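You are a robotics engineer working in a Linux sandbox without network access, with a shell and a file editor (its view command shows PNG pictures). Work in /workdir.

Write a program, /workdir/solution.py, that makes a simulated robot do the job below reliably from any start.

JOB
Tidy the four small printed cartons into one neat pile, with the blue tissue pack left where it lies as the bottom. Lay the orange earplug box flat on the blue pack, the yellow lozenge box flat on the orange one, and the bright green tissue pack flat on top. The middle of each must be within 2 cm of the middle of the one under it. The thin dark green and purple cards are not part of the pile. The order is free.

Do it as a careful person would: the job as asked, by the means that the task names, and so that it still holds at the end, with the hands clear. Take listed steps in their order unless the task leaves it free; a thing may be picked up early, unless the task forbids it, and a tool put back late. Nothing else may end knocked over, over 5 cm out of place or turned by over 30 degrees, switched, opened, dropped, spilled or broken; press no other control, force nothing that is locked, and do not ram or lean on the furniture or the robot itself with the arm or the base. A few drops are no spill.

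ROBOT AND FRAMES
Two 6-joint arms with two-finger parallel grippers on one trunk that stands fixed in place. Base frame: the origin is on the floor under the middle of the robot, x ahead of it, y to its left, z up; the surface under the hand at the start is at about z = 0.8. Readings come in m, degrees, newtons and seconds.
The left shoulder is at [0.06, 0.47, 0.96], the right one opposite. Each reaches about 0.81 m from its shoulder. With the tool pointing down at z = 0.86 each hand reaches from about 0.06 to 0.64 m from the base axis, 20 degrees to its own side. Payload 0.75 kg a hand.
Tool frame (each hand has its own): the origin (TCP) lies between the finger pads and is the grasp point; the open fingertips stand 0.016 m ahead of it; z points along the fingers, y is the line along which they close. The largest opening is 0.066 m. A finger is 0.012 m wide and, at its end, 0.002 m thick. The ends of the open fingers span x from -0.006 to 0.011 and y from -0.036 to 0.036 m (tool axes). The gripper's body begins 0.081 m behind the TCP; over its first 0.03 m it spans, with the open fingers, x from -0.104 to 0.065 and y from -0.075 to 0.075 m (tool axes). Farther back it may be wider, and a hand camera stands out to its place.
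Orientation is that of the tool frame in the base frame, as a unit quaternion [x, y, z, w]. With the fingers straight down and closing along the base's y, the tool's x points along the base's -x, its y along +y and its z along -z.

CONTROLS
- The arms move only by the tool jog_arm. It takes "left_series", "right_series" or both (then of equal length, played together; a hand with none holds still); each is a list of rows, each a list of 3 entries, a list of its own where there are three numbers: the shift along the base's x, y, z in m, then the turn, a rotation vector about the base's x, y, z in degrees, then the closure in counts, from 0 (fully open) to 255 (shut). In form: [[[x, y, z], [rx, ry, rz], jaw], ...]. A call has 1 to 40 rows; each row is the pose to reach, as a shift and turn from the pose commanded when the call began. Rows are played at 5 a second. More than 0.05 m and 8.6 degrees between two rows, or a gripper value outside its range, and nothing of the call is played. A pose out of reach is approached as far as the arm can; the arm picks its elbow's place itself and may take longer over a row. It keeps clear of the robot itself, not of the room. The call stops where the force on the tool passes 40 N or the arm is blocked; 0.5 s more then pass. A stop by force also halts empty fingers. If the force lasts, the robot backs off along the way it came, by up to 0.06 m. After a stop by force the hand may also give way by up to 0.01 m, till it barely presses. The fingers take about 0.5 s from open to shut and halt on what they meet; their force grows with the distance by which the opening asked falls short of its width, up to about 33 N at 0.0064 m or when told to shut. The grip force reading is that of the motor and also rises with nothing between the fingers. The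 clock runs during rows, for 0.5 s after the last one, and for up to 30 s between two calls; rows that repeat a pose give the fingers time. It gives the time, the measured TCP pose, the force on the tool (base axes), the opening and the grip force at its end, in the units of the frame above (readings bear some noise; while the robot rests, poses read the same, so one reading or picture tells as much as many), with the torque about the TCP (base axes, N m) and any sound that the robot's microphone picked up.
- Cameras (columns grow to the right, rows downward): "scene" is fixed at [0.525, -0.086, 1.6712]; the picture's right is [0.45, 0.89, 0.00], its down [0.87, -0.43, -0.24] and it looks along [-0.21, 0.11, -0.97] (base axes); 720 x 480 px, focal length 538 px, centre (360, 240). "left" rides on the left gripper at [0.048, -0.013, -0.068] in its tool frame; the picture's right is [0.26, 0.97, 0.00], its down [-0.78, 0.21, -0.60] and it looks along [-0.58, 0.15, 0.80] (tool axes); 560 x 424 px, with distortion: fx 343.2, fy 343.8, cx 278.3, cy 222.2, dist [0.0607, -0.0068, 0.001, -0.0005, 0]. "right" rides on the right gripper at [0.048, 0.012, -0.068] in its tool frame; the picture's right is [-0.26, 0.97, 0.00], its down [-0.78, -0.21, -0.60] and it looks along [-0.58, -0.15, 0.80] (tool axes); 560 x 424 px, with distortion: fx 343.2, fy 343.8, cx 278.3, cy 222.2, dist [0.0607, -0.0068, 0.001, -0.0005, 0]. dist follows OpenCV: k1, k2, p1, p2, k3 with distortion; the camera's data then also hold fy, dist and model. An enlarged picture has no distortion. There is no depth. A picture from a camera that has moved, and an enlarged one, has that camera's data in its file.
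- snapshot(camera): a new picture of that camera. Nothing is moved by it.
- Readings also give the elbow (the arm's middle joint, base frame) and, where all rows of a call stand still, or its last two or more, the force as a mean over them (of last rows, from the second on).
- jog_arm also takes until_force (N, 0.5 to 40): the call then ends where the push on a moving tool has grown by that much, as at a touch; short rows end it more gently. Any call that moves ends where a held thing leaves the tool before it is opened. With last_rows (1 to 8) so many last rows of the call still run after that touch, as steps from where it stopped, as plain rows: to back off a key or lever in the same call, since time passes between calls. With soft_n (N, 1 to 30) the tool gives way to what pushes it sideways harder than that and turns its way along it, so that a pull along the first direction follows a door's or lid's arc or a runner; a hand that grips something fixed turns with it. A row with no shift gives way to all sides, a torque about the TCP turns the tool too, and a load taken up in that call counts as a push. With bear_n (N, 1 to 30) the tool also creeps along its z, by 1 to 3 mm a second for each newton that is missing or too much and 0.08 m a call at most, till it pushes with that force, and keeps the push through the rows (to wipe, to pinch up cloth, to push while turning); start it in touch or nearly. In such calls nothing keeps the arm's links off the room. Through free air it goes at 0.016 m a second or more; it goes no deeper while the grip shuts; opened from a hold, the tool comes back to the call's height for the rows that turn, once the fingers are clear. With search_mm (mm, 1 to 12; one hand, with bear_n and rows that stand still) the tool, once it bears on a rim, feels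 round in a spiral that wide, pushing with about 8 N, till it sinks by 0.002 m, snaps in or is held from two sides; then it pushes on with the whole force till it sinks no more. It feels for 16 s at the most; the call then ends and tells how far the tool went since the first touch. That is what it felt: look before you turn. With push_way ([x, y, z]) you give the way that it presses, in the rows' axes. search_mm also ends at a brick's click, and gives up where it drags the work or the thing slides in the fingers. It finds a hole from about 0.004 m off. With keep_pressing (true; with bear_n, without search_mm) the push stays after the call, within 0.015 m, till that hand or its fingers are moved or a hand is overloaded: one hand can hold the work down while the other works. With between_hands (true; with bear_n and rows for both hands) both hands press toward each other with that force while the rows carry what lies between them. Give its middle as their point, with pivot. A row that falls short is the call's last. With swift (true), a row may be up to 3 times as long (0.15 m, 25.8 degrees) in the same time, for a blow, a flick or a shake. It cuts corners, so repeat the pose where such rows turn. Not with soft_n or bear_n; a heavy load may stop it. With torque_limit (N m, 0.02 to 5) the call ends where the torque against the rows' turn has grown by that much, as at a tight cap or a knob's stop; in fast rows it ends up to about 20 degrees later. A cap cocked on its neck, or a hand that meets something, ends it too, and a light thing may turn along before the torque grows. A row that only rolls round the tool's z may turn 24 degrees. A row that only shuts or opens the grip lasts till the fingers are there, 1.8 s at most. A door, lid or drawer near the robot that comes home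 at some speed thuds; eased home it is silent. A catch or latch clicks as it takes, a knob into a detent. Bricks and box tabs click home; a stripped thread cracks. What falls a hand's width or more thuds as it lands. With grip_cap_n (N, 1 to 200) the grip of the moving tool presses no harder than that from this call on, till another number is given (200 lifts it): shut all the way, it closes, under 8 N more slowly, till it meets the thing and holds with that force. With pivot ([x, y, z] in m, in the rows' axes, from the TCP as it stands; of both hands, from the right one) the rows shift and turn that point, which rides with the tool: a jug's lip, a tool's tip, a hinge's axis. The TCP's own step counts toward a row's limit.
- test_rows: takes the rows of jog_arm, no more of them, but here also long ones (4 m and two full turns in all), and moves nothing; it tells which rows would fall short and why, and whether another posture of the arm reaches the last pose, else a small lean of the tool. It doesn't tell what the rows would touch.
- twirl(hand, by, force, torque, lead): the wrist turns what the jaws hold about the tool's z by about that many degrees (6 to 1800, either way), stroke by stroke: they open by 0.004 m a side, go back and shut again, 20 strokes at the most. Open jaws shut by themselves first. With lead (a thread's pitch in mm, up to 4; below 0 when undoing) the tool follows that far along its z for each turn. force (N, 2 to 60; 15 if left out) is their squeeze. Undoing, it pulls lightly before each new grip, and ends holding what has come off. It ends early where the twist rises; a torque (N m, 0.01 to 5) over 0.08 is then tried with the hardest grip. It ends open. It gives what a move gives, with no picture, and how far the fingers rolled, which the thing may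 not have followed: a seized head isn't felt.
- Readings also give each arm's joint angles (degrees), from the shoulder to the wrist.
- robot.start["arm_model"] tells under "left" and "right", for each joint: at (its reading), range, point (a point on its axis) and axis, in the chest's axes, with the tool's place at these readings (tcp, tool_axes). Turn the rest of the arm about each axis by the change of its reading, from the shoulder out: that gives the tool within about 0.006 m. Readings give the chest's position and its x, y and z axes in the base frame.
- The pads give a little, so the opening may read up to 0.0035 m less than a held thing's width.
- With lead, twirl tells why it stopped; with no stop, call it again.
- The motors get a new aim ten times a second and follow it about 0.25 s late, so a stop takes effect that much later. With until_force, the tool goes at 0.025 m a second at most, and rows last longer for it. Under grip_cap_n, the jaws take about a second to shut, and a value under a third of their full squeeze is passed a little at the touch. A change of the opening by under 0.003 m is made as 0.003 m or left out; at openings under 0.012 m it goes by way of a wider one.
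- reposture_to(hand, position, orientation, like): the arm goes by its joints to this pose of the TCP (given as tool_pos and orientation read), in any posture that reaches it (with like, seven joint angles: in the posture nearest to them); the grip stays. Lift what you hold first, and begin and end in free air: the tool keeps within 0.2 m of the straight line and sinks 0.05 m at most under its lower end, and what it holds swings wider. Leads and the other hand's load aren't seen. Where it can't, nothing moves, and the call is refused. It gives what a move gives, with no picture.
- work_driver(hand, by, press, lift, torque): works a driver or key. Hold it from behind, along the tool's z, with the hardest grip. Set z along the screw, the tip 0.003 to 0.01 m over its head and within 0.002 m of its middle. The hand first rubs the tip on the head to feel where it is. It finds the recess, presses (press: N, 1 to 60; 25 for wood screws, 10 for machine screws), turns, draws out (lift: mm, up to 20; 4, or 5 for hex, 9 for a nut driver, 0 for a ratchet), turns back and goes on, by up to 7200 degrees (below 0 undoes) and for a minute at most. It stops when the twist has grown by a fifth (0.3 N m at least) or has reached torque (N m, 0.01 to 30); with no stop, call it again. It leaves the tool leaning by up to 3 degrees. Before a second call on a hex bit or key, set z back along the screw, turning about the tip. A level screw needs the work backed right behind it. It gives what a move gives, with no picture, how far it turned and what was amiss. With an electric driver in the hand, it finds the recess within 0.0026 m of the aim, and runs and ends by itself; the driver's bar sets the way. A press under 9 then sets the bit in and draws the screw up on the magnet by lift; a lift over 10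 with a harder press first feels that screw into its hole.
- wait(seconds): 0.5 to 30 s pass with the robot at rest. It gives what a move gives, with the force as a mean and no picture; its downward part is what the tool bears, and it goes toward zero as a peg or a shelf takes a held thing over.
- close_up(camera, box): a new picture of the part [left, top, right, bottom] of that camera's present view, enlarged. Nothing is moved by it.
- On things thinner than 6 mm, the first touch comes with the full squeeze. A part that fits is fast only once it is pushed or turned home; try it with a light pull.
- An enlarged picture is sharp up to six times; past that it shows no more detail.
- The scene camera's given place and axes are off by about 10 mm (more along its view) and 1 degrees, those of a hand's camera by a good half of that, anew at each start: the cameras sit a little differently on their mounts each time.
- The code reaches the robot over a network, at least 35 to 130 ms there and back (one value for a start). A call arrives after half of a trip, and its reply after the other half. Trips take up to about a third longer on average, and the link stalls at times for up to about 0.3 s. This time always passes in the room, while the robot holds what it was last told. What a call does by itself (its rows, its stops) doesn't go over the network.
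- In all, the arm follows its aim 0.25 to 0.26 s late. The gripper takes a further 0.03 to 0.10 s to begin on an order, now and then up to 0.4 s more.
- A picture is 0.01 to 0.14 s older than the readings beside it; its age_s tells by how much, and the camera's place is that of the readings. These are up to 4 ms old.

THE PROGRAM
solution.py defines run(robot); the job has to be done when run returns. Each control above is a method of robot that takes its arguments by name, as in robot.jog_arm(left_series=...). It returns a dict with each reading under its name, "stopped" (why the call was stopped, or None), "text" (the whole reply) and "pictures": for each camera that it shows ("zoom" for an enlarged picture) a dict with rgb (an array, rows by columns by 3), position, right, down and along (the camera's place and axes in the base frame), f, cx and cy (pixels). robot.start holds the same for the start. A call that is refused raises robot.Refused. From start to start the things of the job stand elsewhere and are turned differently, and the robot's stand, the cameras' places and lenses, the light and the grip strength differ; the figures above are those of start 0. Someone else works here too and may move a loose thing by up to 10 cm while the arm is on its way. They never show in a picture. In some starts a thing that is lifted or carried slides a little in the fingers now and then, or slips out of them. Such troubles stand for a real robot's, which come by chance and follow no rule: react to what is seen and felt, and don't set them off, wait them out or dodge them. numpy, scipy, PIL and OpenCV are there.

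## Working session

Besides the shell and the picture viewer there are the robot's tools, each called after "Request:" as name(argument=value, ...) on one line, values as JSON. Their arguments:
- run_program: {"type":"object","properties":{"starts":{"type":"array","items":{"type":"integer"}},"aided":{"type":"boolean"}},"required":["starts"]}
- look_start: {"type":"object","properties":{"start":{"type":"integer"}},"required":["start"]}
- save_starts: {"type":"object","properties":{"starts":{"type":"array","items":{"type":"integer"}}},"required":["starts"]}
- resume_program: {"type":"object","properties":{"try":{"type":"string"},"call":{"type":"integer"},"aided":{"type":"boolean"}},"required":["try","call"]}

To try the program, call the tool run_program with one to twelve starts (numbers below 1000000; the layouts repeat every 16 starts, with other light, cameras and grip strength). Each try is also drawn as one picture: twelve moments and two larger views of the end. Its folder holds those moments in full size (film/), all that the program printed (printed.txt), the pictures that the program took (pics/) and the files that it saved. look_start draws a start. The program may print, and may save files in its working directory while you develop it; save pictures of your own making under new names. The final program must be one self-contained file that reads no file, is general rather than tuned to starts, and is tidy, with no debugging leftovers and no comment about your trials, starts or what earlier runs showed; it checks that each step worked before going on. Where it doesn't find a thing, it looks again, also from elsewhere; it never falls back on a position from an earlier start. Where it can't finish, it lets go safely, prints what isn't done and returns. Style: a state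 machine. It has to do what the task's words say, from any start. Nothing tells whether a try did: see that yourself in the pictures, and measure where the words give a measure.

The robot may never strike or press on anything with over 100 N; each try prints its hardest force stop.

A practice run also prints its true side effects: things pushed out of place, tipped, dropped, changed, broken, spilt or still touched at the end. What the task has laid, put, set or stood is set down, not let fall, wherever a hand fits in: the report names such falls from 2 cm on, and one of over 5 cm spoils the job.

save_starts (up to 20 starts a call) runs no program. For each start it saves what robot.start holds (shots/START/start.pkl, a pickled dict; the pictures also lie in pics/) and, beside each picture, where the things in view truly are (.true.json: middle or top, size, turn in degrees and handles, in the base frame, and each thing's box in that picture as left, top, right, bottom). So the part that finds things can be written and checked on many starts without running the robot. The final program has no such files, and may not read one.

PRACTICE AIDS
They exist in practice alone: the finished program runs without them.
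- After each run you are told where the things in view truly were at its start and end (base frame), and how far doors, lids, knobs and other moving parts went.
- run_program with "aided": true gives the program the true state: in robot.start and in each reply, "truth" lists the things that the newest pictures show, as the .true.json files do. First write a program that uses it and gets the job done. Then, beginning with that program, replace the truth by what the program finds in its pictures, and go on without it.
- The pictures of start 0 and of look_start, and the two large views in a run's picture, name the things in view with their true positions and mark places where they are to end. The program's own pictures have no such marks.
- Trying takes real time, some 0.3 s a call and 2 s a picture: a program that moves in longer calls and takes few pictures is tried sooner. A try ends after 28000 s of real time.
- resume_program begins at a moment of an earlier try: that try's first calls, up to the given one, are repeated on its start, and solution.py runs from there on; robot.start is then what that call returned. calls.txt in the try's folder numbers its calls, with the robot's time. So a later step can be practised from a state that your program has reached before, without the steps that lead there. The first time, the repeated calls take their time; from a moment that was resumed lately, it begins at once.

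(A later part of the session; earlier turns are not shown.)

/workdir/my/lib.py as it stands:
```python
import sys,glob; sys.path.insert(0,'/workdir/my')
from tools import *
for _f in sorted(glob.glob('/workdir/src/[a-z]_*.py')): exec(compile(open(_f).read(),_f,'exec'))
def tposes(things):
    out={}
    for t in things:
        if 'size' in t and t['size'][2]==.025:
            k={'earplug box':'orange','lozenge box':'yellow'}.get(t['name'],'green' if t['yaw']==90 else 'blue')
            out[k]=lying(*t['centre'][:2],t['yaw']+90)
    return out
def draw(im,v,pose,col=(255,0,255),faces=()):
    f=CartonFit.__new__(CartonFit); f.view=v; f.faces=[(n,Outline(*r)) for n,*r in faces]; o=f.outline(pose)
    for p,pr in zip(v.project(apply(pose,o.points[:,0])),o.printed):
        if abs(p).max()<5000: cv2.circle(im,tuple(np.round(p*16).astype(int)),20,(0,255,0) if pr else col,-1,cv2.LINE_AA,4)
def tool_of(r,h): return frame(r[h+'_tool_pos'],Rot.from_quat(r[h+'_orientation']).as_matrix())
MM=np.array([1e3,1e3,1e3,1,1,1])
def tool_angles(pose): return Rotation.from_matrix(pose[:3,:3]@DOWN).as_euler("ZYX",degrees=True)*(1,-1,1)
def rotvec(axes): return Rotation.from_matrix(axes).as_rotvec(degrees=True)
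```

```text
truly, at the start (base frame, m): earplug box middle [0.57, -0.197, 0.812], turned 90.0 degrees; tissue pack middle [0.446, -0.094, 0.812], turned -25.0 degrees; lozenge box middle [0.488, 0.079, 0.812], turned 90.0 degrees; tissue pack middle [0.324, -0.111, 0.812], turned 90.0 degrees; arcade game left button middle [0.385, -0.37, 0.882], slid to -0.0 (shut 0.0, open 0.003); calculator plus key middle [0.341, 0.279, 0.824], slid to -0.0 (shut 0.0, open 0.002); calculator minus key middle [0.373, 0.279, 0.824], slid to -0.0 (shut 0.0, open 0.002); calculator times key middle [0.405, 0.279, 0.824], slid to -0.0 (shut 0.0, open 0.002); calculator divide key middle [0.437, 0.279, 0.824], slid to -0.0 (shut 0.0, open 0.002); arcade game right button middle [0.385, -0.415, 0.882], slid to -0.0 (shut 0.0, open 0.003); calculator equals key middle [0.341, 0.313, 0.824], slid to -0.0 (shut 0.0, open 0.002); calculator three key middle [0.373, 0.313, 0.824], slid to -0.0 (shut 0.0, open 0.002); calculator six key middle [0.405, 0.313, 0.824], slid to -0.0 (shut 0.0, open 0.002); calculator nine key middle [0.437, 0.313, 0.824], slid to -0.0 (shut 0.0, open 0.002); calculator zero key middle [0.341, 0.347, 0.824], slid to -0.0 (shut 0.0, open 0.002); calculator middle [0.42, 0.33, 0.811], turned -90.0 degrees
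truly, at the end (base frame, m): earplug box middle [0.447, -0.091, 0.837], turned 155.0 degrees; tissue pack middle [0.447, -0.093, 0.812], turned -25.0 degrees; lozenge box middle [0.45, -0.09, 0.862], turned 153.0 degrees; tissue pack middle [0.451, -0.089, 0.887], turned 154.0 degrees; calculator plus key middle [0.341, 0.279, 0.824], slid to -0.0 (shut 0.0, open 0.002); calculator equals key middle [0.341, 0.313, 0.824], slid to -0.0 (shut 0.0, open 0.002); calculator zero key middle [0.341, 0.347, 0.824], slid to -0.0 (shut 0.0, open 0.002); calculator clear key middle [0.341, 0.381, 0.824], slid to -0.0 (shut 0.0, open 0.002); calculator minus key middle [0.373, 0.279, 0.824], slid to -0.0 (shut 0.0, open 0.002); arcade game left button middle [0.385, -0.37, 0.882], slid to -0.0 (shut 0.0, open 0.003); calculator three key middle [0.373, 0.313, 0.824], slid to -0.0 (shut 0.0, open 0.002); calculator two key middle [0.373, 0.347, 0.824], slid to -0.0 (shut 0.0, open 0.002); arcade game right button middle [0.385, -0.415, 0.882], slid to -0.0 (shut 0.0, open 0.003); calculator one key middle [0.373, 0.381, 0.824], slid to -0.0 (shut 0.0, open 0.002); calculator times key middle [0.405, 0.279, 0.824], slid to -0.0 (shut 0.0, open 0.002); calculator six key middle [0.405, 0.313, 0.824], slid to -0.0 (shut 0.0, open 0.002)
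truly, parts that move: arcade game left button slides from 0 (shut) to 3 (open) mm: -0 at the start, -0 to -0 on the way, -0 at the end; calculator plus key slides from 0 (shut) to 2 (open) mm: -0 at the start, -0 to -0 on the way, -0 at the end; calculator minus key slides from 0 (shut) to 2 (open) mm: -0 at the start, -0 to -0 on the way, -0 at the end; calculator times key slides from 0 (shut) to 2 (open) mm: -0 at the start, -0 to -0 on the way, -0 at the end; calculator divide key slides from 0 (shut) to 2 (open) mm: -0 at the start, -0 to -0 on the way, -0 at the end; arcade game right button slides from 0 (shut) to 3 (open) mm: -0 at the start, -0 to -0 on the way, -0 at the end; calculator equals key slides from 0 (shut) to 2 (open) mm: -0 at the start, -0 to -0 on the way, -0 at the end; calculator three key slides from 0 (shut) to 2 (open) mm: -0 at the start, -0 to -0 on the way, -0 at the end
GRASP: the right arm was stopped: stopped in row 5 (right hand): the held thing left the tool; the commanded pose is now the measured one
The pile is complete; its cartons lie 1, 3, 4 mm off each other's middles.

start 9: the program ran to its end; ended at 251 s after 167 calls; force stops 0; side effects: none; picture: runs/014_start9/film.png
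truly, at the start (base frame, m): earplug box middle [0.429, -0.111, 0.812], turned 90.0 degrees; tissue pack middle [0.481, 0.059, 0.812], turned 30.0 degrees; lozenge box middle [0.48, 0.205, 0.812], turned 90.0 degrees; tissue pack middle [0.292, 0.007, 0.812], turned 90.0 degrees; calculator divide key middle [0.387, 0.279, 0.824], slid to -0.0 (shut 0.0, open 0.002); calculator times key middle [0.355, 0.279, 0.824], slid to -0.0 (shut 0.0, open 0.002); calculator minus key middle [0.323, 0.279, 0.824], slid to -0.0 (shut 0.0, open 0.002); calculator plus key middle [0.291, 0.279, 0.824], slid to -0.0 (shut 0.0, open 0.002); calculator nine key middle [0.387, 0.313, 0.824], slid to -0.0 (shut 0.0, open 0.002); calculator six key middle [0.355, 0.313, 0.824], slid to -0.0 (shut 0.0, open 0.002); calculator three key middle [0.323, 0.313, 0.824], slid to -0.0 (shut 0.0, open 0.002); calculator equals key middle [0.291, 0.313, 0.824], slid to -0.0 (shut 0.0, open 0.002); calculator middle [0.37, 0.33, 0.811], turned -90.0 degrees; calculator eight key middle [0.387, 0.347, 0.824], slid to -0.0 (shut 0.0, open 0.002); calculator five key middle [0.355, 0.347, 0.824], slid to -0.0 (shut 0.0, open 0.002); calculator two key middle [0.323, 0.347, 0.824], slid to -0.0 (shut 0.0, open 0.002)
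truly, at the end (base frame, m): earplug box middle [0.485, 0.06, 0.837], turned -169.0 degrees; tissue pack middle [0.482, 0.058, 0.812], turned 31.0 degrees; lozenge box middle [0.486, 0.06, 0.862], turned 11.0 degrees; tissue pack middle [0.486, 0.061, 0.887], turned 11.0 degrees; calculator plus key middle [0.291, 0.279, 0.824], slid to -0.0 (shut 0.0, open 0.002); calculator equals key middle [0.291, 0.313, 0.824], slid to -0.0 (shut 0.0, open 0.002); calculator zero key middle [0.291, 0.347, 0.824], slid to -0.0 (shut 0.0, open 0.002); calculator clear key middle [0.291, 0.381, 0.824], slid to -0.0 (shut 0.0, open 0.002); calculator minus key middle [0.323, 0.279, 0.824], slid to -0.0 (shut 0.0, open 0.002); calculator three key middle [0.323, 0.313, 0.824], slid to -0.0 (shut 0.0, open 0.002); arcade game left button middle [0.335, -0.37, 0.882], slid to -0.0 (shut 0.0, open 0.003); calculator two key middle [0.323, 0.347, 0.824], slid to -0.0 (shut 0.0, open 0.002); calculator one key middle [0.323, 0.381, 0.824], slid to -0.0 (shut 0.0, open 0.002); arcade game right button middle [0.335, -0.415, 0.882], slid to -0.0 (shut 0.0, open 0.003); calculator times key middle [0.355, 0.279, 0.824], slid to -0.0 (shut 0.0, open 0.002); calculator six key middle [0.355, 0.313, 0.824], slid to -0.0 (shut 0.0, open 0.002)
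truly, parts that move: calculator divide key slides from 0 (shut) to 2 (open) mm: -0 at the start, -0 to -0 on the way, -0 at the end; calculator times key slides from 0 (shut) to 2 (open) mm: -0 at the start, -0 to -0 on the way, -0 at the end; calculator minus key slides from 0 (shut) to 2 (open) mm: -0 at the start, -0 to -0 on the way, -0 at the end; calculator plus key slides from 0 (shut) to 2 (open) mm: -0 at the start, -0 to -0 on the way, -0 at the end; calculator nine key slides from 0 (shut) to 2 (open) mm: -0 at the start, -0 to -0 on the way, -0 at the end; calculator six key slides from 0 (shut) to 2 (open) mm: -0 at the start, -0 to -0 on the way, -0 at the end; calculator three key slides from 0 (shut) to 2 (open) mm: -0 at the start, -0 to -0 on the way, -0 at the end; calculator equals key slides from 0 (shut) to 2 (open) mm: -0 at the start, -0 to -0 on the way, -0 at the end
The pile is complete; its cartons lie 7, 1, 3 mm off each other's middles.

start 11: the program ran to its end; ended at 251 s after 176 calls; force stops 0; side effects: none; picture: runs/014_start11/film.png
truly, at the start (base frame, m): earplug box middle [0.43, 0.017, 0.812], turned 90.0 degrees; tissue pack middle [0.428, 0.099, 0.812], turned 103.0 degrees; lozenge box middle [0.254, 0.249, 0.812], turned 90.0 degrees; tissue pack middle [0.265, 0.077, 0.812], turned 90.0 degrees; calculator minus key middle [0.323, 0.329, 0.824], slid to -0.0 (shut 0.0, open 0.002); calculator times key middle [0.355, 0.329, 0.824], slid to -0.0 (shut 0.0, open 0.002); calculator plus key middle [0.291, 0.329, 0.824], slid to -0.0 (shut 0.0, open 0.002); arcade game left button middle [0.335, -0.32, 0.882], slid to -0.0 (shut 0.0, open 0.003); calculator divide key middle [0.387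, 0.329, 0.824], slid to -0.0 (shut 0.0, open 0.002); calculator three key middle [0.323, 0.363, 0.824], slid to -0.0 (shut 0.0, open 0.002); calculator six key middle [0.355, 0.363, 0.824], slid to -0.0 (shut 0.0, open 0.002); calculator equals key middle [0.291, 0.363, 0.824], slid to -0.0 (shut 0.0, open 0.002); calculator nine key middle [0.387, 0.363, 0.824], slid to -0.0 (shut 0.0, open 0.002); calculator two key middle [0.323, 0.397, 0.824], slid to -0.0 (shut 0.0, open 0.002); calculator five key middle [0.355, 0.397, 0.824], slid to -0.0 (shut 0.0, open 0.002); calculator zero key middle [0.291, 0.397, 0.824], slid to -0.0 (shut 0.0, open 0.002)
truly, at the end (base frame, m): earplug box middle [0.428, 0.096, 0.837], turned 103.0 degrees; tissue pack middle [0.429, 0.098, 0.812], turned 103.0 degrees; lozenge box middle [0.424, 0.096, 0.862], turned -76.0 degrees; tissue pack middle [0.416, 0.093, 0.887], turned -77.0 degrees; calculator plus key middle [0.291, 0.329, 0.824], slid to -0.0 (shut 0.0, open 0.002); arcade game left button middle [0.335, -0.32, 0.882], slid to -0.0 (shut 0.0, open 0.003); calculator equals key middle [0.291, 0.363, 0.824], slid to -0.0 (shut 0.0, open 0.002); arcade game right button middle [0.335, -0.365, 0.882], slid to -0.0 (shut 0.0, open 0.003); calculator zero key middle [0.291, 0.397, 0.824], slid to -0.0 (shut 0.0, open 0.002); calculator minus key middle [0.323, 0.329, 0.824], slid to -0.0 (shut 0.0, open 0.002); calculator three key middle [0.323, 0.363, 0.824], slid to -0.0 (shut 0.0, open 0.002); calculator clear key middle [0.291, 0.431, 0.824], slid to -0.0 (shut 0.0, open 0.002); calculator two key middle [0.323, 0.397, 0.824], slid to -0.0 (shut 0.0, open 0.002); calculator times key middle [0.355, 0.329, 0.824],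 slid to -0.0 (shut 0.0, open 0.002); calculator one key middle [0.323, 0.431, 0.824], slid to -0.0 (shut 0.0, open 0.002); calculator six key middle [0.355, 0.363, 0.824], slid to -0.0 (shut 0.0, open 0.002)
truly, parts that move: calculator minus key slides from 0 (shut) to 2 (open) mm: -0 at the start, -0 to -0 on the way, -0 at the end; calculator times key slides from 0 (shut) to 2 (open) mm: -0 at the start, -0 to -0 on the way, -0 at the end; calculator plus key slides from 0 (shut) to 2 (open) mm: -0 at the start, -0 to -0 on the way, -0 at the end; arcade game left button slides from 0 (shut) to 3 (open) mm: -0 at the start, -0 to -0 on the way, -0 at the end; calculator divide key slides from 0 (shut) to 2 (open) mm: -0 at the start, -0 to -0 on the way, -0 at the end; calculator three key slides from 0 (shut) to 2 (open) mm: -0 at the start, -0 to -0 on the way, -0 at the end; calculator six key slides from 0 (shut) to 2 (open) mm: -0 at the start, -0 to -0 on the way, -0 at the end; calculator equals key slides from 0 (shut) to 2 (open) mm: -0 at the start, -0 to -0 on the way, -0 at the end
The pile is complete; its cartons lie 2, 4, 8 mm off each other's middles.

start 12: the program ran to its end; ended at 486 s after 371 calls; force stops 0; side effects: none; picture: runs/014_start12/film.png
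truly, at the start (base frame, m): earplug box middle [0.565, -0.073, 0.812], turned 90.0 degrees; tissue pack middle [0.563, 0.03, 0.812], turned 154.0 degrees; lozenge box middle [0.579, 0.157, 0.812], turned 90.0 degrees; tissue pack middle [0.422, -0.113, 0.812], turned 90.0 degrees; calculator divide key middle [0.387, 0.279, 0.824], slid to -0.0 (shut 0.0, open 0.002); calculator times key middle [0.355, 0.279, 0.824], slid to -0.0 (shut 0.0, open 0.002); calculator minus key middle [0.323, 0.279, 0.824], slid to -0.0 (shut 0.0, open 0.002); calculator nine key middle [0.387, 0.313, 0.824], slid to -0.0 (shut 0.0, open 0.002); calculator plus key middle [0.291, 0.279, 0.824], slid to -0.0 (shut 0.0, open 0.002); calculator six key middle [0.355, 0.313, 0.824], slid to -0.0 (shut 0.0, open 0.002); calculator three key middle [0.323, 0.313, 0.824], slid to -0.0 (shut 0.0, open 0.002); calculator middle [0.37, 0.33, 0.811], turned -90.0 degrees; calculator equals key middle [0.291, 0.313, 0.824], slid to -0.0 (shut 0.0, open 0.002); calculator eight key middle [0.387, 0.347, 0.824], slid to -0.0 (shut 0.0, open 0.002); arcade game left button middle [0.335, -0.37, 0.882], slid to -0.0 (shut 0.0, open 0.003); arcade game middle [0.425, -0.47, 1.013], turned -90.0 degrees
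truly, at the end (base frame, m): earplug box middle [0.566, 0.03, 0.837], turned 153.0 degrees; tissue pack middle [0.564, 0.032, 0.812], turned 153.0 degrees; lozenge box middle [0.563, 0.03, 0.862], turned -27.0 degrees; tissue pack middle [0.56, 0.029, 0.887], turned 153.0 degrees; calculator plus key middle [0.291, 0.279, 0.824], slid to -0.0 (shut 0.0, open 0.002); calculator equals key middle [0.291, 0.313, 0.824], slid to -0.0 (shut 0.0, open 0.002); calculator minus key middle [0.323, 0.279, 0.824], slid to -0.0 (shut 0.0, open 0.002); calculator times key middle [0.355, 0.279, 0.824], slid to -0.0 (shut 0.0, open 0.002); calculator middle [0.37, 0.33, 0.811], turned -90.0 degrees; calculator divide key middle [0.387, 0.279, 0.824], slid to -0.0 (shut 0.0, open 0.002)
truly, parts that move: calculator divide key slides from 0 (shut) to 2 (open) mm: -0 at the start, -0 to -0 on the way, -0 at the end; calculator times key slides from 0 (shut) to 2 (open) mm: -0 at the start, -0 to -0 on the way, -0 at the end; calculator minus key slides from 0 (shut) to 2 (open) mm: -0 at the start, -0 to -0 on the way, -0 at the end; calculator nine key slides from 0 (shut) to 2 (open) mm: -0 at the start, -0 to -0 on the way, -0 at the end; calculator plus key slides from 0 (shut) to 2 (open) mm: -0 at the start, -0 to -0 on the way, -0 at the end; calculator six key slides from 0 (shut) to 2 (open) mm: -0 at the start, -0 to -0 on the way, -0 at the end; calculator three key slides from 0 (shut) to 2 (open) mm: -0 at the start, -0 to -0 on the way, -0 at the end; calculator equals key slides from 0 (shut) to 2 (open) mm: -0 at the start, -0 to -0 on the way, -0 at the end
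CARRY: the right arm was stopped: stopped in row 8 (right hand): the held thing left the tool; the commanded pose is now the measured one
CARRY: the left arm was stopped: stopped in row 6 (left hand): the held thing left the tool; the commanded pose is now the measured one
GRASP: the right arm was stopped: stopped in row 5 (right hand): the held thing left the tool; the commanded pose is now the measured one
CARRY: the right arm was stopped: stopped in row 4 (right hand): the held thing left the tool; the commanded pose is now the measured one
The pile is complete; its cartons lie 2, 3, 2 mm off each other's middles.

start 15: the program ran to its end; ended at 329 s after 262 calls; force stops 0; side effects: none; picture: runs/014_start15/film.png
truly, at the start (base frame, m): earplug box middle [0.544, -0.233, 0.812], turned 90.0 degrees; tissue pack middle [0.597, -0.067, 0.812], turned -122.0 degrees; lozenge box middle [0.38, 0.149, 0.812], turned 90.0 degrees; tissue pack middle [0.374, -0.156, 0.812], turned 90.0 degrees; arcade game left button middle [0.335, -0.356, 0.882], slid to -0.0 (shut 0.0, open 0.003); arcade game right button middle [0.332, -0.401, 0.882], slid to -0.0 (shut 0.0, open 0.003); arcade game middle [0.419, -0.462, 1.013], turned -94.0 degrees; calculator plus key middle [0.291, 0.279, 0.824], slid to -0.0 (shut 0.0, open 0.002); calculator minus key middle [0.323, 0.279, 0.824], slid to -0.0 (shut 0.0, open 0.002); arcade game start button middle [0.328, -0.476, 0.882], slid to -0.0 (shut 0.0, open 0.003); calculator times key middle [0.355, 0.279, 0.824], slid to -0.0 (shut 0.0, open 0.002); calculator divide key middle [0.387, 0.279, 0.824], slid to -0.0 (shut 0.0, open 0.002); calculator equals key middle [0.291, 0.313, 0.824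], slid to -0.0 (shut 0.0, open 0.002); calculator three key middle [0.323, 0.313, 0.824], slid to -0.0 (shut 0.0, open 0.002); calculator six key middle [0.355, 0.313, 0.824], slid to -0.0 (shut 0.0, open 0.002); calculator nine key middle [0.387, 0.313, 0.824], slid to -0.0 (shut 0.0, open 0.002)
truly, at the end (base frame, m): earplug box middle [0.6, -0.066, 0.837], turned 78.0 degrees; tissue pack middle [0.598, -0.067, 0.812], turned -122.0 degrees; lozenge box middle [0.602, -0.064, 0.862], turned 78.0 degrees; tissue pack middle [0.603, -0.064, 0.887], turned 78.0 degrees; calculator plus key middle [0.291, 0.279, 0.824], slid to -0.0 (shut 0.0, open 0.002); calculator equals key middle [0.291, 0.313, 0.824], slid to -0.0 (shut 0.0, open 0.002); calculator zero key middle [0.291, 0.347, 0.824], slid to -0.0 (shut 0.0, open 0.002); calculator clear key middle [0.291, 0.381, 0.824], slid to -0.0 (shut 0.0, open 0.002); calculator minus key middle [0.323, 0.279, 0.824], slid to -0.0 (shut 0.0, open 0.002); calculator three key middle [0.323, 0.313, 0.824], slid to -0.0 (shut 0.0, open 0.002); calculator two key middle [0.323, 0.347, 0.824], slid to -0.0 (shut 0.0, open 0.002); arcade game left button middle [0.335, -0.356, 0.882], slid to -0.0 (shut 0.0, open 0.003); calculator one key middle [0.323, 0.381, 0.824], slid to -0.0 (shut 0.0, open 0.002); arcade game right button middle [0.332, -0.401, 0.882], slid to -0.0 (shut 0.0, open 0.003); calculator times key middle [0.355, 0.279, 0.824], slid to -0.0 (shut 0.0, open 0.002); calculator six key middle [0.355, 0.313, 0.824], slid to -0.0 (shut 0.0, open 0.002)
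truly, parts that move: arcade game left button slides from 0 (shut) to 3 (open) mm: -0 at the start, -0 to -0 on the way, -0 at the end; arcade game right button slides from 0 (shut) to 3 (open) mm: -0 at the start, -0 to -0 on the way, -0 at the end; calculator plus key slides from 0 (shut) to 2 (open) mm: -0 at the start, -0 to -0 on the way, -0 at the end; calculator minus key slides from 0 (shut) to 2 (open) mm: -0 at the start, -0 to -0 on the way, -0 at the end; arcade game start button slides from 0 (shut) to 3 (open) mm: -0 at the start, -0 to -0 on the way, -0 at the end; calculator times key slides from 0 (shut) to 2 (open) mm: -0 at the start, -0 to -0 on the way, -0 at the end; calculator divide key slides from 0 (shut) to 2 (open) mm: -0 at the start, -0 to -0 on the way, -0 at the end; calculator equals key slides from 0 (shut) to 2 (open) mm: -0 at the start, -0 to -0 on the way, -0 at the end
SET_DOWN: the orange carton has slid too far between the fingers
The pile is complete; its cartons lie 2, 4, 1 mm off each other's middles.

start 17: the program ran to its end; ended at 231 s after 175 calls; force stops 0; side effects: none; picture: runs/014_start17/film.png
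truly, at the start (base frame, m): earplug box middle [0.406, -0.158, 0.812], turned 90.0 degrees; tissue pack middle [0.57, 0.061, 0.812], turned -58.0 degrees; lozenge box middle [0.436, 0.087, 0.812], turned 90.0 degrees; tissue pack middle [0.319, -0.005, 0.812], turned 90.0 degrees; arcade game left button middle [0.385, -0.37, 0.882], slid to -0.0 (shut 0.0, open 0.003); calculator minus key middle [0.373, 0.279, 0.824], slid to -0.0 (shut 0.0, open 0.002); calculator plus key middle [0.341, 0.279, 0.824], slid to -0.0 (shut 0.0, open 0.002); calculator times key middle [0.405, 0.279, 0.824], slid to -0.0 (shut 0.0, open 0.002); calculator divide key middle [0.437, 0.279, 0.824], slid to -0.0 (shut 0.0, open 0.002); calculator three key middle [0.373, 0.313, 0.824], slid to -0.0 (shut 0.0, open 0.002); calculator equals key middle [0.341, 0.313, 0.824], slid to -0.0 (shut 0.0, open 0.002); calculator six key middle [0.405, 0.313, 0.824], slid to -0.0 (shut 0.0, open 0.002); calculator nine key middle [0.437, 0.313, 0.824], slid to -0.0 (shut 0.0, open 0.002); calculator two key middle [0.373, 0.347, 0.824], slid to -0.0 (shut 0.0, open 0.002); calculator zero key middle [0.341, 0.347, 0.824], slid to -0.0 (shut 0.0, open 0.002); calculator five key middle [0.405, 0.347, 0.824], slid to -0.0 (shut 0.0, open 0.002)
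truly, at the end (base frame, m): earplug box middle [0.567, 0.058, 0.837], turned 122.0 degrees; tissue pack middle [0.57, 0.061, 0.812], turned -59.0 degrees; lozenge box middle [0.566, 0.058, 0.862], turned 123.0 degrees; tissue pack middle [0.568, 0.059, 0.887], turned 123.0 degrees; calculator plus key middle [0.341, 0.279, 0.824], slid to -0.0 (shut 0.0, open 0.002); calculator equals key middle [0.341, 0.313, 0.824], slid to -0.0 (shut 0.0, open 0.002); calculator zero key middle [0.341, 0.347, 0.824], slid to -0.0 (shut 0.0, open 0.002); calculator clear key middle [0.341, 0.381, 0.824], slid to -0.0 (shut 0.0, open 0.002); calculator minus key middle [0.373, 0.279, 0.824], slid to -0.0 (shut 0.0, open 0.002); calculator three key middle [0.373, 0.313, 0.824], slid to -0.0 (shut 0.0, open 0.002); calculator two key middle [0.373, 0.347, 0.824], slid to -0.0 (shut 0.0, open 0.002); arcade game left button middle [0.385, -0.37, 0.882], slid to -0.0 (shut 0.0, open 0.003); calculator one key middle [0.373, 0.381, 0.824], slid to -0.0 (shut 0.0, open 0.002); arcade game right button middle [0.385, -0.415, 0.882], slid to -0.0 (shut 0.0, open 0.003); calculator times key middle [0.405, 0.279, 0.824], slid to -0.0 (shut 0.0, open 0.002); calculator six key middle [0.405, 0.313, 0.824], slid to -0.0 (shut 0.0, open 0.002)
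truly, parts that move: arcade game left button slides from 0 (shut) to 3 (open) mm: -0 at the start, -0 to -0 on the way, -0 at the end; calculator minus key slides from 0 (shut) to 2 (open) mm: -0 at the start, -0 to -0 on the way, -0 at the end; calculator plus key slides from 0 (shut) to 2 (open) mm: -0 at the start, -0 to -0 on the way, -0 at the end; calculator times key slides from 0 (shut) to 2 (open) mm: -0 at the start, -0 to -0 on the way, -0 at the end; calculator divide key slides from 0 (shut) to 2 (open) mm: -0 at the start, -0 to -0 on the way, -0 at the end; calculator three key slides from 0 (shut) to 2 (open) mm: -0 at the start, -0 to -0 on the way, -0 at the end; calculator equals key slides from 0 (shut) to 2 (open) mm: -0 at the start, -0 to -0 on the way, -0 at the end; calculator six key slides from 0 (shut) to 2 (open) mm: -0 at the start, -0 to -0 on the way, -0 at the end
The pile is complete; its cartons lie 4, 2, 3 mm off each other's middles.

start 28: the program ran to its end; ended at 387 s after 176 calls; force stops 0; side effects: none; picture: runs/014_start28/film.png
truly, at the start (base frame, m): earplug box middle [0.565, -0.073, 0.812], turned 90.0 degrees; tissue pack middle [0.563, 0.03, 0.812], turned 154.0 degrees; lozenge box middle [0.579, 0.157, 0.812], turned 90.0 degrees; tissue pack middle [0.422, -0.113, 0.812], turned 90.0 degrees; arcade game left button middle [0.335, -0.37, 0.882], slid to -0.0 (shut 0.0, open 0.003); calculator minus key middle [0.323, 0.279, 0.824], slid to -0.0 (shut 0.0, open 0.002); calculator times key middle [0.355, 0.279, 0.824], slid to -0.0 (shut 0.0, open 0.002); calculator plus key middle [0.291, 0.279, 0.824], slid to -0.0 (shut 0.0, open 0.002); calculator divide key middle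 [0.387, 0.279, 0.824], slid to -0.0 (shut 0.0, open 0.002); calculator three key middle [0.323, 0.313, 0.824], slid to -0.0 (shut 0.0, open 0.002); calculator six key middle [0.355, 0.313, 0.824], slid to -0.0 (shut 0.0, open 0.002); calculator equals key middle [0.291, 0.313, 0.824], slid to -0.0 (shut 0.0, open 0.002); calculator nine key middle [0.387, 0.313, 0.824], slid to -0.0 (shut 0.0, open 0.002); calculator middle [0.37, 0.33, 0.811], turned -90.0 degrees; calculator two key middle [0.323, 0.347, 0.824], slid to -0.0 (shut 0.0, open 0.002); calculator five key middle [0.355, 0.347, 0.824], slid to -0.0 (shut 0.0, open 0.002)
truly, at the end (base frame, m): earplug box middle [0.564, 0.031, 0.837], turned 154.0 degrees; tissue pack middle [0.564, 0.031, 0.812], turned 154.0 degrees; lozenge box middle [0.579, 0.157, 0.812], turned 90.0 degrees; tissue pack middle [0.422, -0.113, 0.812], turned 90.0 degrees; arcade game left button middle [0.335, -0.37, 0.882], slid to -0.0 (shut 0.0, open 0.003); arcade game right button middle [0.335, -0.415, 0.882], slid to -0.0 (shut 0.0, open 0.003); calculator middle [0.37, 0.33, 0.811], turned -90.0 degrees
truly, parts that move: arcade game left button slides from 0 (shut) to 3 (open) mm: -0 at the start, -0 to -0 on the way, -0 at the end; calculator minus key slides from 0 (shut) to 2 (open) mm: -0 at the start, -0 to -0 on the way, -0 at the end; calculator times key slides from 0 (shut) to 2 (open) mm: -0 at the start, -0 to -0 on the way, -0 at the end; calculator plus key slides from 0 (shut) to 2 (open) mm: -0 at the start, -0 to -0 on the way, -0 at the end; calculator divide key slides from 0 (shut) to 2 (open) mm: -0 at the start, -0 to -0 on the way, -0 at the end; calculator three key slides from 0 (shut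) to 2 (open) mm: -0 at the start, -0 to -0 on the way, -0 at the end; calculator six key slides from 0 (shut) to 2 (open) mm: -0 at the start, -0 to -0 on the way, -0 at the end; calculator equals key slides from 0 (shut) to 2 (open) mm: -0 at the start, -0 to -0 on the way, -0 at the end
APPROACH: the orange carton isn't seen where it lay
SEARCH: not in sight: blue
Not done: the orange carton isn't on the pile, the yellow carton isn't on the pile, the green carton isn't on the pile.

start 49: the program ran to its end; ended at 276 s after 124 calls; force stops 0; side effects: none; picture: runs/014_start49/film.png
truly, at the start (base frame, m): earplug box middle [0.406, -0.158, 0.812], turned 90.0 degrees; tissue pack middle [0.57, 0.061, 0.812], turned -58.0 degrees; lozenge box middle [0.436, 0.087, 0.812], turned 90.0 degrees; tissue pack middle [0.319, -0.005, 0.812], turned 90.0 degrees; calculator minus key middle [0.373, 0.279, 0.824], slid to -0.0 (shut 0.0, open 0.002); calculator plus key middle [0.341, 0.279, 0.824], slid to -0.0 (shut 0.0, open 0.002); calculator times key middle [0.405, 0.279, 0.824], slid to -0.0 (shut 0.0, open 0.002); calculator divide key middle [0.437, 0.279, 0.824], slid to -0.0 (shut 0.0, open 0.002); calculator three key middle [0.373, 0.313, 0.824], slid to -0.0 (shut 0.0, open 0.002); calculator equals key middle [0.341, 0.313, 0.824], slid to -0.0 (shut 0.0, open 0.002); calculator six key middle [0.405, 0.313, 0.824], slid to -0.0 (shut 0.0, open 0.002); calculator nine key middle [0.437, 0.313, 0.824], slid to -0.0 (shut 0.0, open 0.002); calculator two key middle [0.373, 0.347, 0.824], slid to -0.0 (shut 0.0, open 0.002); calculator zero key middle [0.341, 0.347, 0.824], slid to -0.0 (shut 0.0, open 0.002); calculator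 five key middle [0.405, 0.347, 0.824], slid to -0.0 (shut 0.0, open 0.002); calculator middle [0.42, 0.33, 0.811], turned -90.0 degrees
truly, at the end (base frame, m): earplug box middle [0.406, -0.158, 0.812], turned 90.0 degrees; tissue pack middle [0.57, 0.061, 0.812], turned -58.0 degrees; lozenge box middle [0.436, 0.087, 0.812], turned 90.0 degrees; tissue pack middle [0.319, -0.005, 0.812], turned 90.0 degrees; calculator plus key middle [0.341, 0.279, 0.824], slid to -0.0 (shut 0.0, open 0.002); calculator equals key middle [0.341, 0.313, 0.824], slid to -0.0 (shut 0.0, open 0.002); calculator zero key middle [0.341, 0.347, 0.824], slid to -0.0 (shut 0.0, open 0.002); calculator clear key middle [0.341, 0.381, 0.824], slid to -0.0 (shut 0.0, open 0.002); calculator minus key middle [0.373, 0.279, 0.824], slid to -0.0 (shut 0.0, open 0.002); calculator three key middle [0.373, 0.313, 0.824], slid to -0.0 (shut 0.0, open 0.002); calculator two key middle [0.373, 0.347, 0.824], slid to -0.0 (shut 0.0, open 0.002); calculator one key middle [0.373, 0.381, 0.824], slid to -0.0 (shut 0.0, open 0.002); calculator times key middle [0.405, 0.279, 0.824], slid to -0.0 (shut 0.0, open 0.002); calculator six key middle [0.405, 0.313, 0.824], slid to -0.0 (shut 0.0, open 0.002); calculator five key middle [0.405, 0.347, 0.824], slid to -0.0 (shut 0.0, open 0.002); calculator four key middle [0.405, 0.381, 0.824], slid to -0.0 (shut 0.0, open 0.002)
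truly, parts that move: calculator minus key slides from 0 (shut) to 2 (open) mm: -0 at the start, -0 to -0 on the way, -0 at the end; calculator plus key slides from 0 (shut) to 2 (open) mm: -0 at the start, -0 to -0 on the way, -0 at the end; calculator times key slides from 0 (shut) to 2 (open) mm: -0 at the start, -0 to -0 on the way, -0 at the end; calculator divide key slides from 0 (shut) to 2 (open) mm: -0 at the start, -0 to -0 on the way, -0 at the end; calculator three key slides from 0 (shut) to 2 (open) mm: -0 at the start, -0 to -0 on the way, -0 at the end; calculator equals key slides from 0 (shut) to 2 (open) mm: -0 at the start, -0 to -0 on the way, -0 at the end; calculator six key slides from 0 (shut) to 2 (open) mm: -0 at the start, -0 to -0 on the way, -0 at the end; calculator nine key slides from 0 (shut) to 2 (open) mm: -0 at the start, -0 to -0 on the way, -0 at the end
APPROACH: the orange carton isn't seen where it lay
SEARCH: not in sight: orange
Not done: the orange carton isn't on the pile, the yellow carton isn't on the pile, the green carton isn't on the pile.

start 22: the program ran to its end; ended at 243 s after 170 calls; force stops 0; side effects: none; picture: runs/014_start22/film.png
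truly, at the start (base frame, m): earplug box middle [0.398, -0.145, 0.812], turned 90.0 degrees; tissue pack middle [0.39, 0.0, 0.812], turned 29.0 degrees; lozenge box middle [0.464, 0.121, 0.812], turned 90.0 degrees; tissue pack middle [0.265, -0.103, 0.812], turned 90.0 degrees; arcade game left button middle [0.335, -0.37, 0.882], slid to -0.0 (shut 0.0, open 0.003); calculator plus key middle [0.291, 0.279, 0.824], slid to -0.0 (shut 0.0, open 0.002); calculator minus key middle [0.323, 0.279, 0.824], slid to -0.0 (shut 0.0, open 0.002); calculator times key middle [0.355, 0.279, 0.824], slid to -0.0 (shut 0.0, open 0.002); arcade game right button middle [0.335, -0.415, 0.882], slid to -0.0 (shut 0.0, open 0.003); calculator equals key middle [0.291, 0.313, 0.824], slid to -0.0 (shut 0.0, open 0.002); calculator divide key middle [0.387, 0.279, 0.824], slid to -0.0 (shut 0.0, open 0.002); calculator three key middle [0.323, 0.313, 0.824], slid to -0.0 (shut 0.0, open 0.002); calculator six key middle [0.355, 0.313, 0.824], slid to -0.0 (shut 0.0, open 0.002); calculator nine key middle [0.387, 0.313, 0.824], slid to -0.0 (shut 0.0, open 0.002); calculator zero key middle [0.291, 0.347, 0.824], slid to -0.0 (shut 0.0, open 0.002); calculator two key middle [0.323, 0.347, 0.824], slid to -0.0 (shut 0.0, open 0.002)
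truly, at the end (base frame, m): earplug box middle [0.392, 0.001, 0.837], turned -152.0 degrees; tissue pack middle [0.39, 0.001, 0.812], turned 29.0 degrees; lozenge box middle [0.393, 0.001, 0.862], turned 27.0 degrees; tissue pack middle [0.391, 0.001, 0.887], turned -153.0 degrees; calculator plus key middle [0.291, 0.279, 0.824], slid to -0.0 (shut 0.0, open 0.002); calculator equals key middle [0.291, 0.313, 0.824], slid to -0.0 (shut 0.0, open 0.002); calculator zero key middle [0.291, 0.347, 0.824], slid to -0.0 (shut 0.0, open 0.002); calculator clear key middle [0.291, 0.381, 0.824], slid to -0.0 (shut 0.0, open 0.002); calculator minus key middle [0.323, 0.279, 0.824], slid to -0.0 (shut 0.0, open 0.002); calculator three key middle [0.323, 0.313, 0.824], slid to -0.0 (shut 0.0, open 0.002); calculator two key middle [0.323, 0.347, 0.824], slid to -0.0 (shut 0.0, open 0.002); arcade game left button middle [0.335, -0.37, 0.882], slid to -0.0 (shut 0.0, open 0.003); calculator one key middle [0.323, 0.381, 0.824], slid to -0.0 (shut 0.0, open 0.002); arcade game right button middle [0.335, -0.415, 0.882], slid to -0.0 (shut 0.0, open 0.003); calculator times key middle [0.355, 0.279, 0.824], slid to -0.0 (shut 0.0, open 0.002); calculator six key middle [0.355, 0.313, 0.824], slid to -0.0 (shut 0.0, open 0.002)
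truly, parts that move: arcade game left button slides from 0 (shut) to 3 (open) mm: -0 at the start, -0 to -0 on the way, -0 at the end; calculator plus key slides from 0 (shut) to 2 (open) mm: -0 at the start, -0 to -0 on the way, -0 at the end; calculator minus key slides from 0 (shut) to 2 (open) mm: -0 at the start, -0 to -0 on the way, -0 at the end; calculator times key slides from 0 (shut) to 2 (open) mm: -0 at the start, -0 to -0 on the way, -0 at the end; arcade game right button slides from 0 (shut) to 3 (open) mm: -0 at the start, -0 to -0 on the way, -0 at the end; calculator equals key slides from 0 (shut) to 2 (open) mm: -0 at the start, -0 to -0 on the way, -0 at the end; calculator divide key slides from 0 (shut) to 2 (open) mm: -0 at the start, -0 to -0 on the way, -0 at the end; calculator three key slides from 0 (shut) to 2 (open) mm: -0 at the start, -0 to -0 on the way, -0 at the end
The pile is complete; its cartons lie 1, 2, 2 mm off each other's middles.
```

```bash
cd /workdir/my && cat an.py && python an.py 014_start49 0 60 near,survey,state | cut -c1-220 | head -70
```

```text
from lib import *
import sys
def load(run):
    d=sorted(glob.glob(f'/workdir/runs/*{run}'))[-1] if not run.startswith('/') else run
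    return pickle.load(open(d+'/log.pkl','rb'))
def pic(e):
    p=list(e['pics'].values())[0]; return dict(p,rgb=cv2.imdecode(p['rgb'],1))
def f6(v): return '['+' '.join('%.1f'%x for x in v*MM)+']'
def pz(p): return '(%.3f %.3f %.3f h%.0f t%.1f)'%(*p[:3,3],heading(p),tilt(p))
def dump(L,lo=0,hi=10**9,kinds=('near','survey','follow','state','look')):
    for e in L:
        if not lo<=e['n']<=hi or e['kind'] not in kinds: continue
        h=f"{e['n']:3d} {e['state'][:6]:6s} "
        k=e['kind']
        if k=='near': print(h,'near d',f6(step_between(e['prior'],e['pose'])),'sup %.2f seen %.2f prn %.2f fill %.2f cov %.2f'%(e['support'],e['seen'],e.get('printed',0),e['fill'],e['cover']))
        if k=='survey': print(h,' '.join(n[0]+pz(p) for n,p in e['cartons'].items()))
        if k=='follow': print(h,'move',e['hand'][0],e['rows'],'err',f6(step_between(e['goal'],e['pose'])),'z %.4f'%e['pose'][2,3],'F',e['force'])
        if k=='look': print(h,'look',e['hand'][0],'ms %.2f'%e['ms'],pz(e['tool']))
        if k=='state' and e['state'] in('plan','align'): 
            m=e['move']; print(h,'corr',e['corr'].round(3),m and (m['name'],m['onto'],m['hand'],'p%.0f'%tool_angles(m['hold'])[1],'c%.1f'%m['cost']))
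def overlays(L,ns,path='a.png',cols=3,scale=.8):
    ims=[]
    for n in ns:
        c=[e for e in L if e['n']==n and e['kind']=='call'][0]
        v=View(pic(c)); im=gam(v.rgb.clip(0,255),.8).copy()
        for e in L:
            if e['n']==n and e['kind']=='near': v.pose=e['cam']; draw(im,v,e['prior'],(0,255,255)); draw(im,v,e['pose'],faces=e.get('faces',()))
        if c['state']=='survey':
            e=[e for e in L if e['n']>=n and e['kind']=='survey'][0]; v.pose=shifted(View(pic(c)).pose,e['corr'])
            for p in e['cartons'].values(): draw(im,v,p)
        cv2.putText(im,f"{n} {c['state']}",(5,20),0,.6,(255,255,255),2); ims.append(im)
    grid(ims,cols,path,scale)
if __name__=='__main__':
    L=load(sys.argv[1]); a=sys.argv[2:]
    if a and a[0]=='pic': overlays(L,[int(x) for x in a[1:]])
    else: dump(L,*[int(x) for x in a[:2]],**({'kinds':a[2].split(',')} if len(a)>2 else {}))
 12 survey  b(0.574 0.064 0.813 h32 t0.0) y(0.441 0.089 0.813 h-180 t0.0) g(0.320 -0.003 0.813 h-180 t0.0)
 15 align   near d [-7.3 -0.9 -4.7 -1.7 0.7 2.3] sup 0.82 seen 1.00 prn 0.50 fill 0.78 cov 1.00
 15 align   corr [0. 0. 0. 0.] None
 23 survey  b(0.574 0.064 0.813 h32 t0.0) y(0.441 0.089 0.813 h0 t0.0) g(0.320 -0.003 0.813 h-180 t0.0)
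 26 align   near d [-5.9 -2.5 -3.9 -0.1 -4.0 -2.6] sup 0.63 seen 1.00 prn 0.44 fill 0.45 cov 1.00
 26 align   corr [ 0.006 -0.002  0.     0.   ] None
 34 survey  b(0.574 0.064 0.813 h32 t0.0) y(0.441 0.089 0.813 h0 t0.0) g(0.320 -0.003 0.813 h-180 t0.0)
 39 plan    corr [ 0.006 -0.002  0.013  0.002] ('orange', 'blue', 'right', 'p50', 'c1.3')
 43 sight_  near d [11.0 2.4 -4.2 1.7 0.3 -2.2] sup 0.75 seen 0.79 prn 0.34 fill 0.34 cov 1.00
 45 sight_  near d [0.1 0.0 0.3 0.1 -0.1 0.2] sup 0.66 seen 0.77 prn 0.34 fill 0.20 cov 1.00
 48 approa  near d [7.9 7.9 -3.2 1.9 -1.2 1.2] sup 0.68 seen 0.73 prn 0.17 fill 0.54 cov 1.00
 48 approa  near d [7.9 7.9 -3.2 2.0 -1.2 1.3] sup 0.68 seen 0.73 prn 0.17 fill 0.54 cov 1.00
 48 approa  near d [-16.8 -0.0 -17.5 0.2 1.2 -2.5] sup 0.56 seen 0.30 prn 0.21 fill 0.74 cov 0.64
 50 approa  near d [-0.3 0.2 0.1 -0.1 0.1 0.1] sup 0.58 seen 0.89 prn 0.16 fill 0.22 cov 1.00
 50 approa  near d [-0.3 0.2 0.1 -0.1 0.1 0.1] sup 0.58 seen 0.89 prn 0.16 fill 0.22 cov 1.00
```

View /workdir/runs/014_start49/film.png

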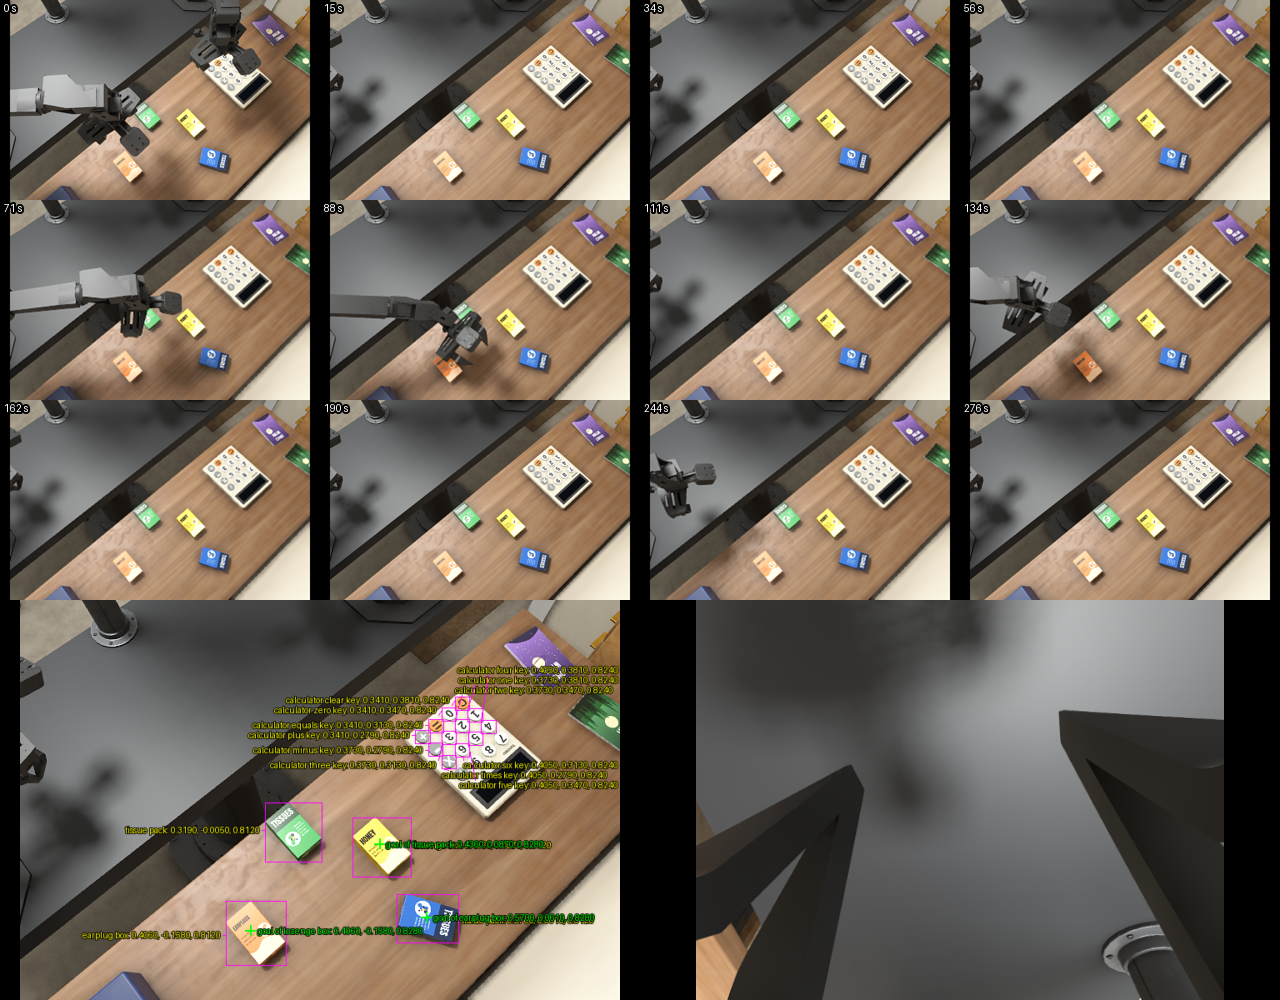

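```bash
cd /workdir/my && python an.py 014_start49 34 130 near,survey,state,look | cut -c1-220 | head -70; python an.py 014_start49 pic 37 48 50 
```

```text
 34 survey  b(0.574 0.064 0.813 h32 t0.0) y(0.441 0.089 0.813 h0 t0.0) g(0.320 -0.003 0.813 h-180 t0.0)
 37 search  look r ms 0.81 (0.351 -0.056 0.989 h-135 t4.6)
 39 plan    corr [ 0.006 -0.002  0.013  0.002] ('orange', 'blue', 'right', 'p50', 'c1.3')
 43 sight_  look r ms 0.84 (0.539 0.039 0.868 h-148 t50.1)
 43 sight_  near d [11.0 2.4 -4.2 1.7 0.3 -2.2] sup 0.75 seen 0.79 prn 0.34 fill 0.34 cov 1.00
 45 sight_  look r ms 0.85 (0.555 0.049 0.858 h-152 t50.7)
 45 sight_  near d [0.1 0.0 0.3 0.1 -0.1 0.2] sup 0.66 seen 0.77 prn 0.34 fill 0.20 cov 1.00
 48 approa  look r ms 0.85 (0.373 -0.159 0.869 h178 t50.5)
 48 approa  near d [7.9 7.9 -3.2 1.9 -1.2 1.2] sup 0.68 seen 0.73 prn 0.17 fill 0.54 cov 1.00
 48 approa  near d [7.9 7.9 -3.2 2.0 -1.2 1.3] sup 0.68 seen 0.73 prn 0.17 fill 0.54 cov 1.00
 48 approa  near d [-16.8 -0.0 -17.5 0.2 1.2 -2.5] sup 0.56 seen 0.30 prn 0.21 fill 0.74 cov 0.64
 50 approa  look r ms 0.85 (0.384 -0.155 0.849 h176 t51.2)
 50 approa  near d [-0.3 0.2 0.1 -0.1 0.1 0.1] sup 0.58 seen 0.89 prn 0.16 fill 0.22 cov 1.00
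 50 approa  near d [-0.3 0.2 0.1 -0.1 0.1 0.1] sup 0.58 seen 0.89 prn 0.16 fill 0.22 cov 1.00
 61 survey  b(0.574 0.064 0.813 h32 t0.0) y(0.441 0.089 0.813 h-180 t0.0) g(0.320 -0.003 0.813 h-180 t0.0)
 64 search  look r ms 0.85 (0.352 -0.056 0.989 h-135 t4.7)
 70 search  look r ms 0.85 (0.366 -0.190 0.996 h165 t15.1)
 77 search  look r ms 0.85 (0.511 -0.202 0.990 h-180 t5.0)
 83 search  look l ms 0.87 (0.364 0.227 0.997 h165 t14.8)
 88 search  look l ms 0.87 (0.509 0.239 0.985 h165 t5.2)
 96 survey  b(0.574 0.064 0.813 h32 t0.0) y(0.441 0.089 0.813 h0 t0.0) g(0.320 -0.003 0.813 h0 t0.0)
 99 search  look r ms 0.85 (0.352 -0.055 0.988 h-135 t4.7)
104 search  look r ms 0.85 (0.371 -0.223 0.997 h-150 t14.7)
110 search  look r ms 0.85 (0.512 -0.202 0.988 h180 t5.2)
116 search  look l ms 0.87 (0.365 0.228 1.000 h165 t14.8)
122 search  look l ms 0.87 (0.512 0.238 0.989 h165 t5.2)
```

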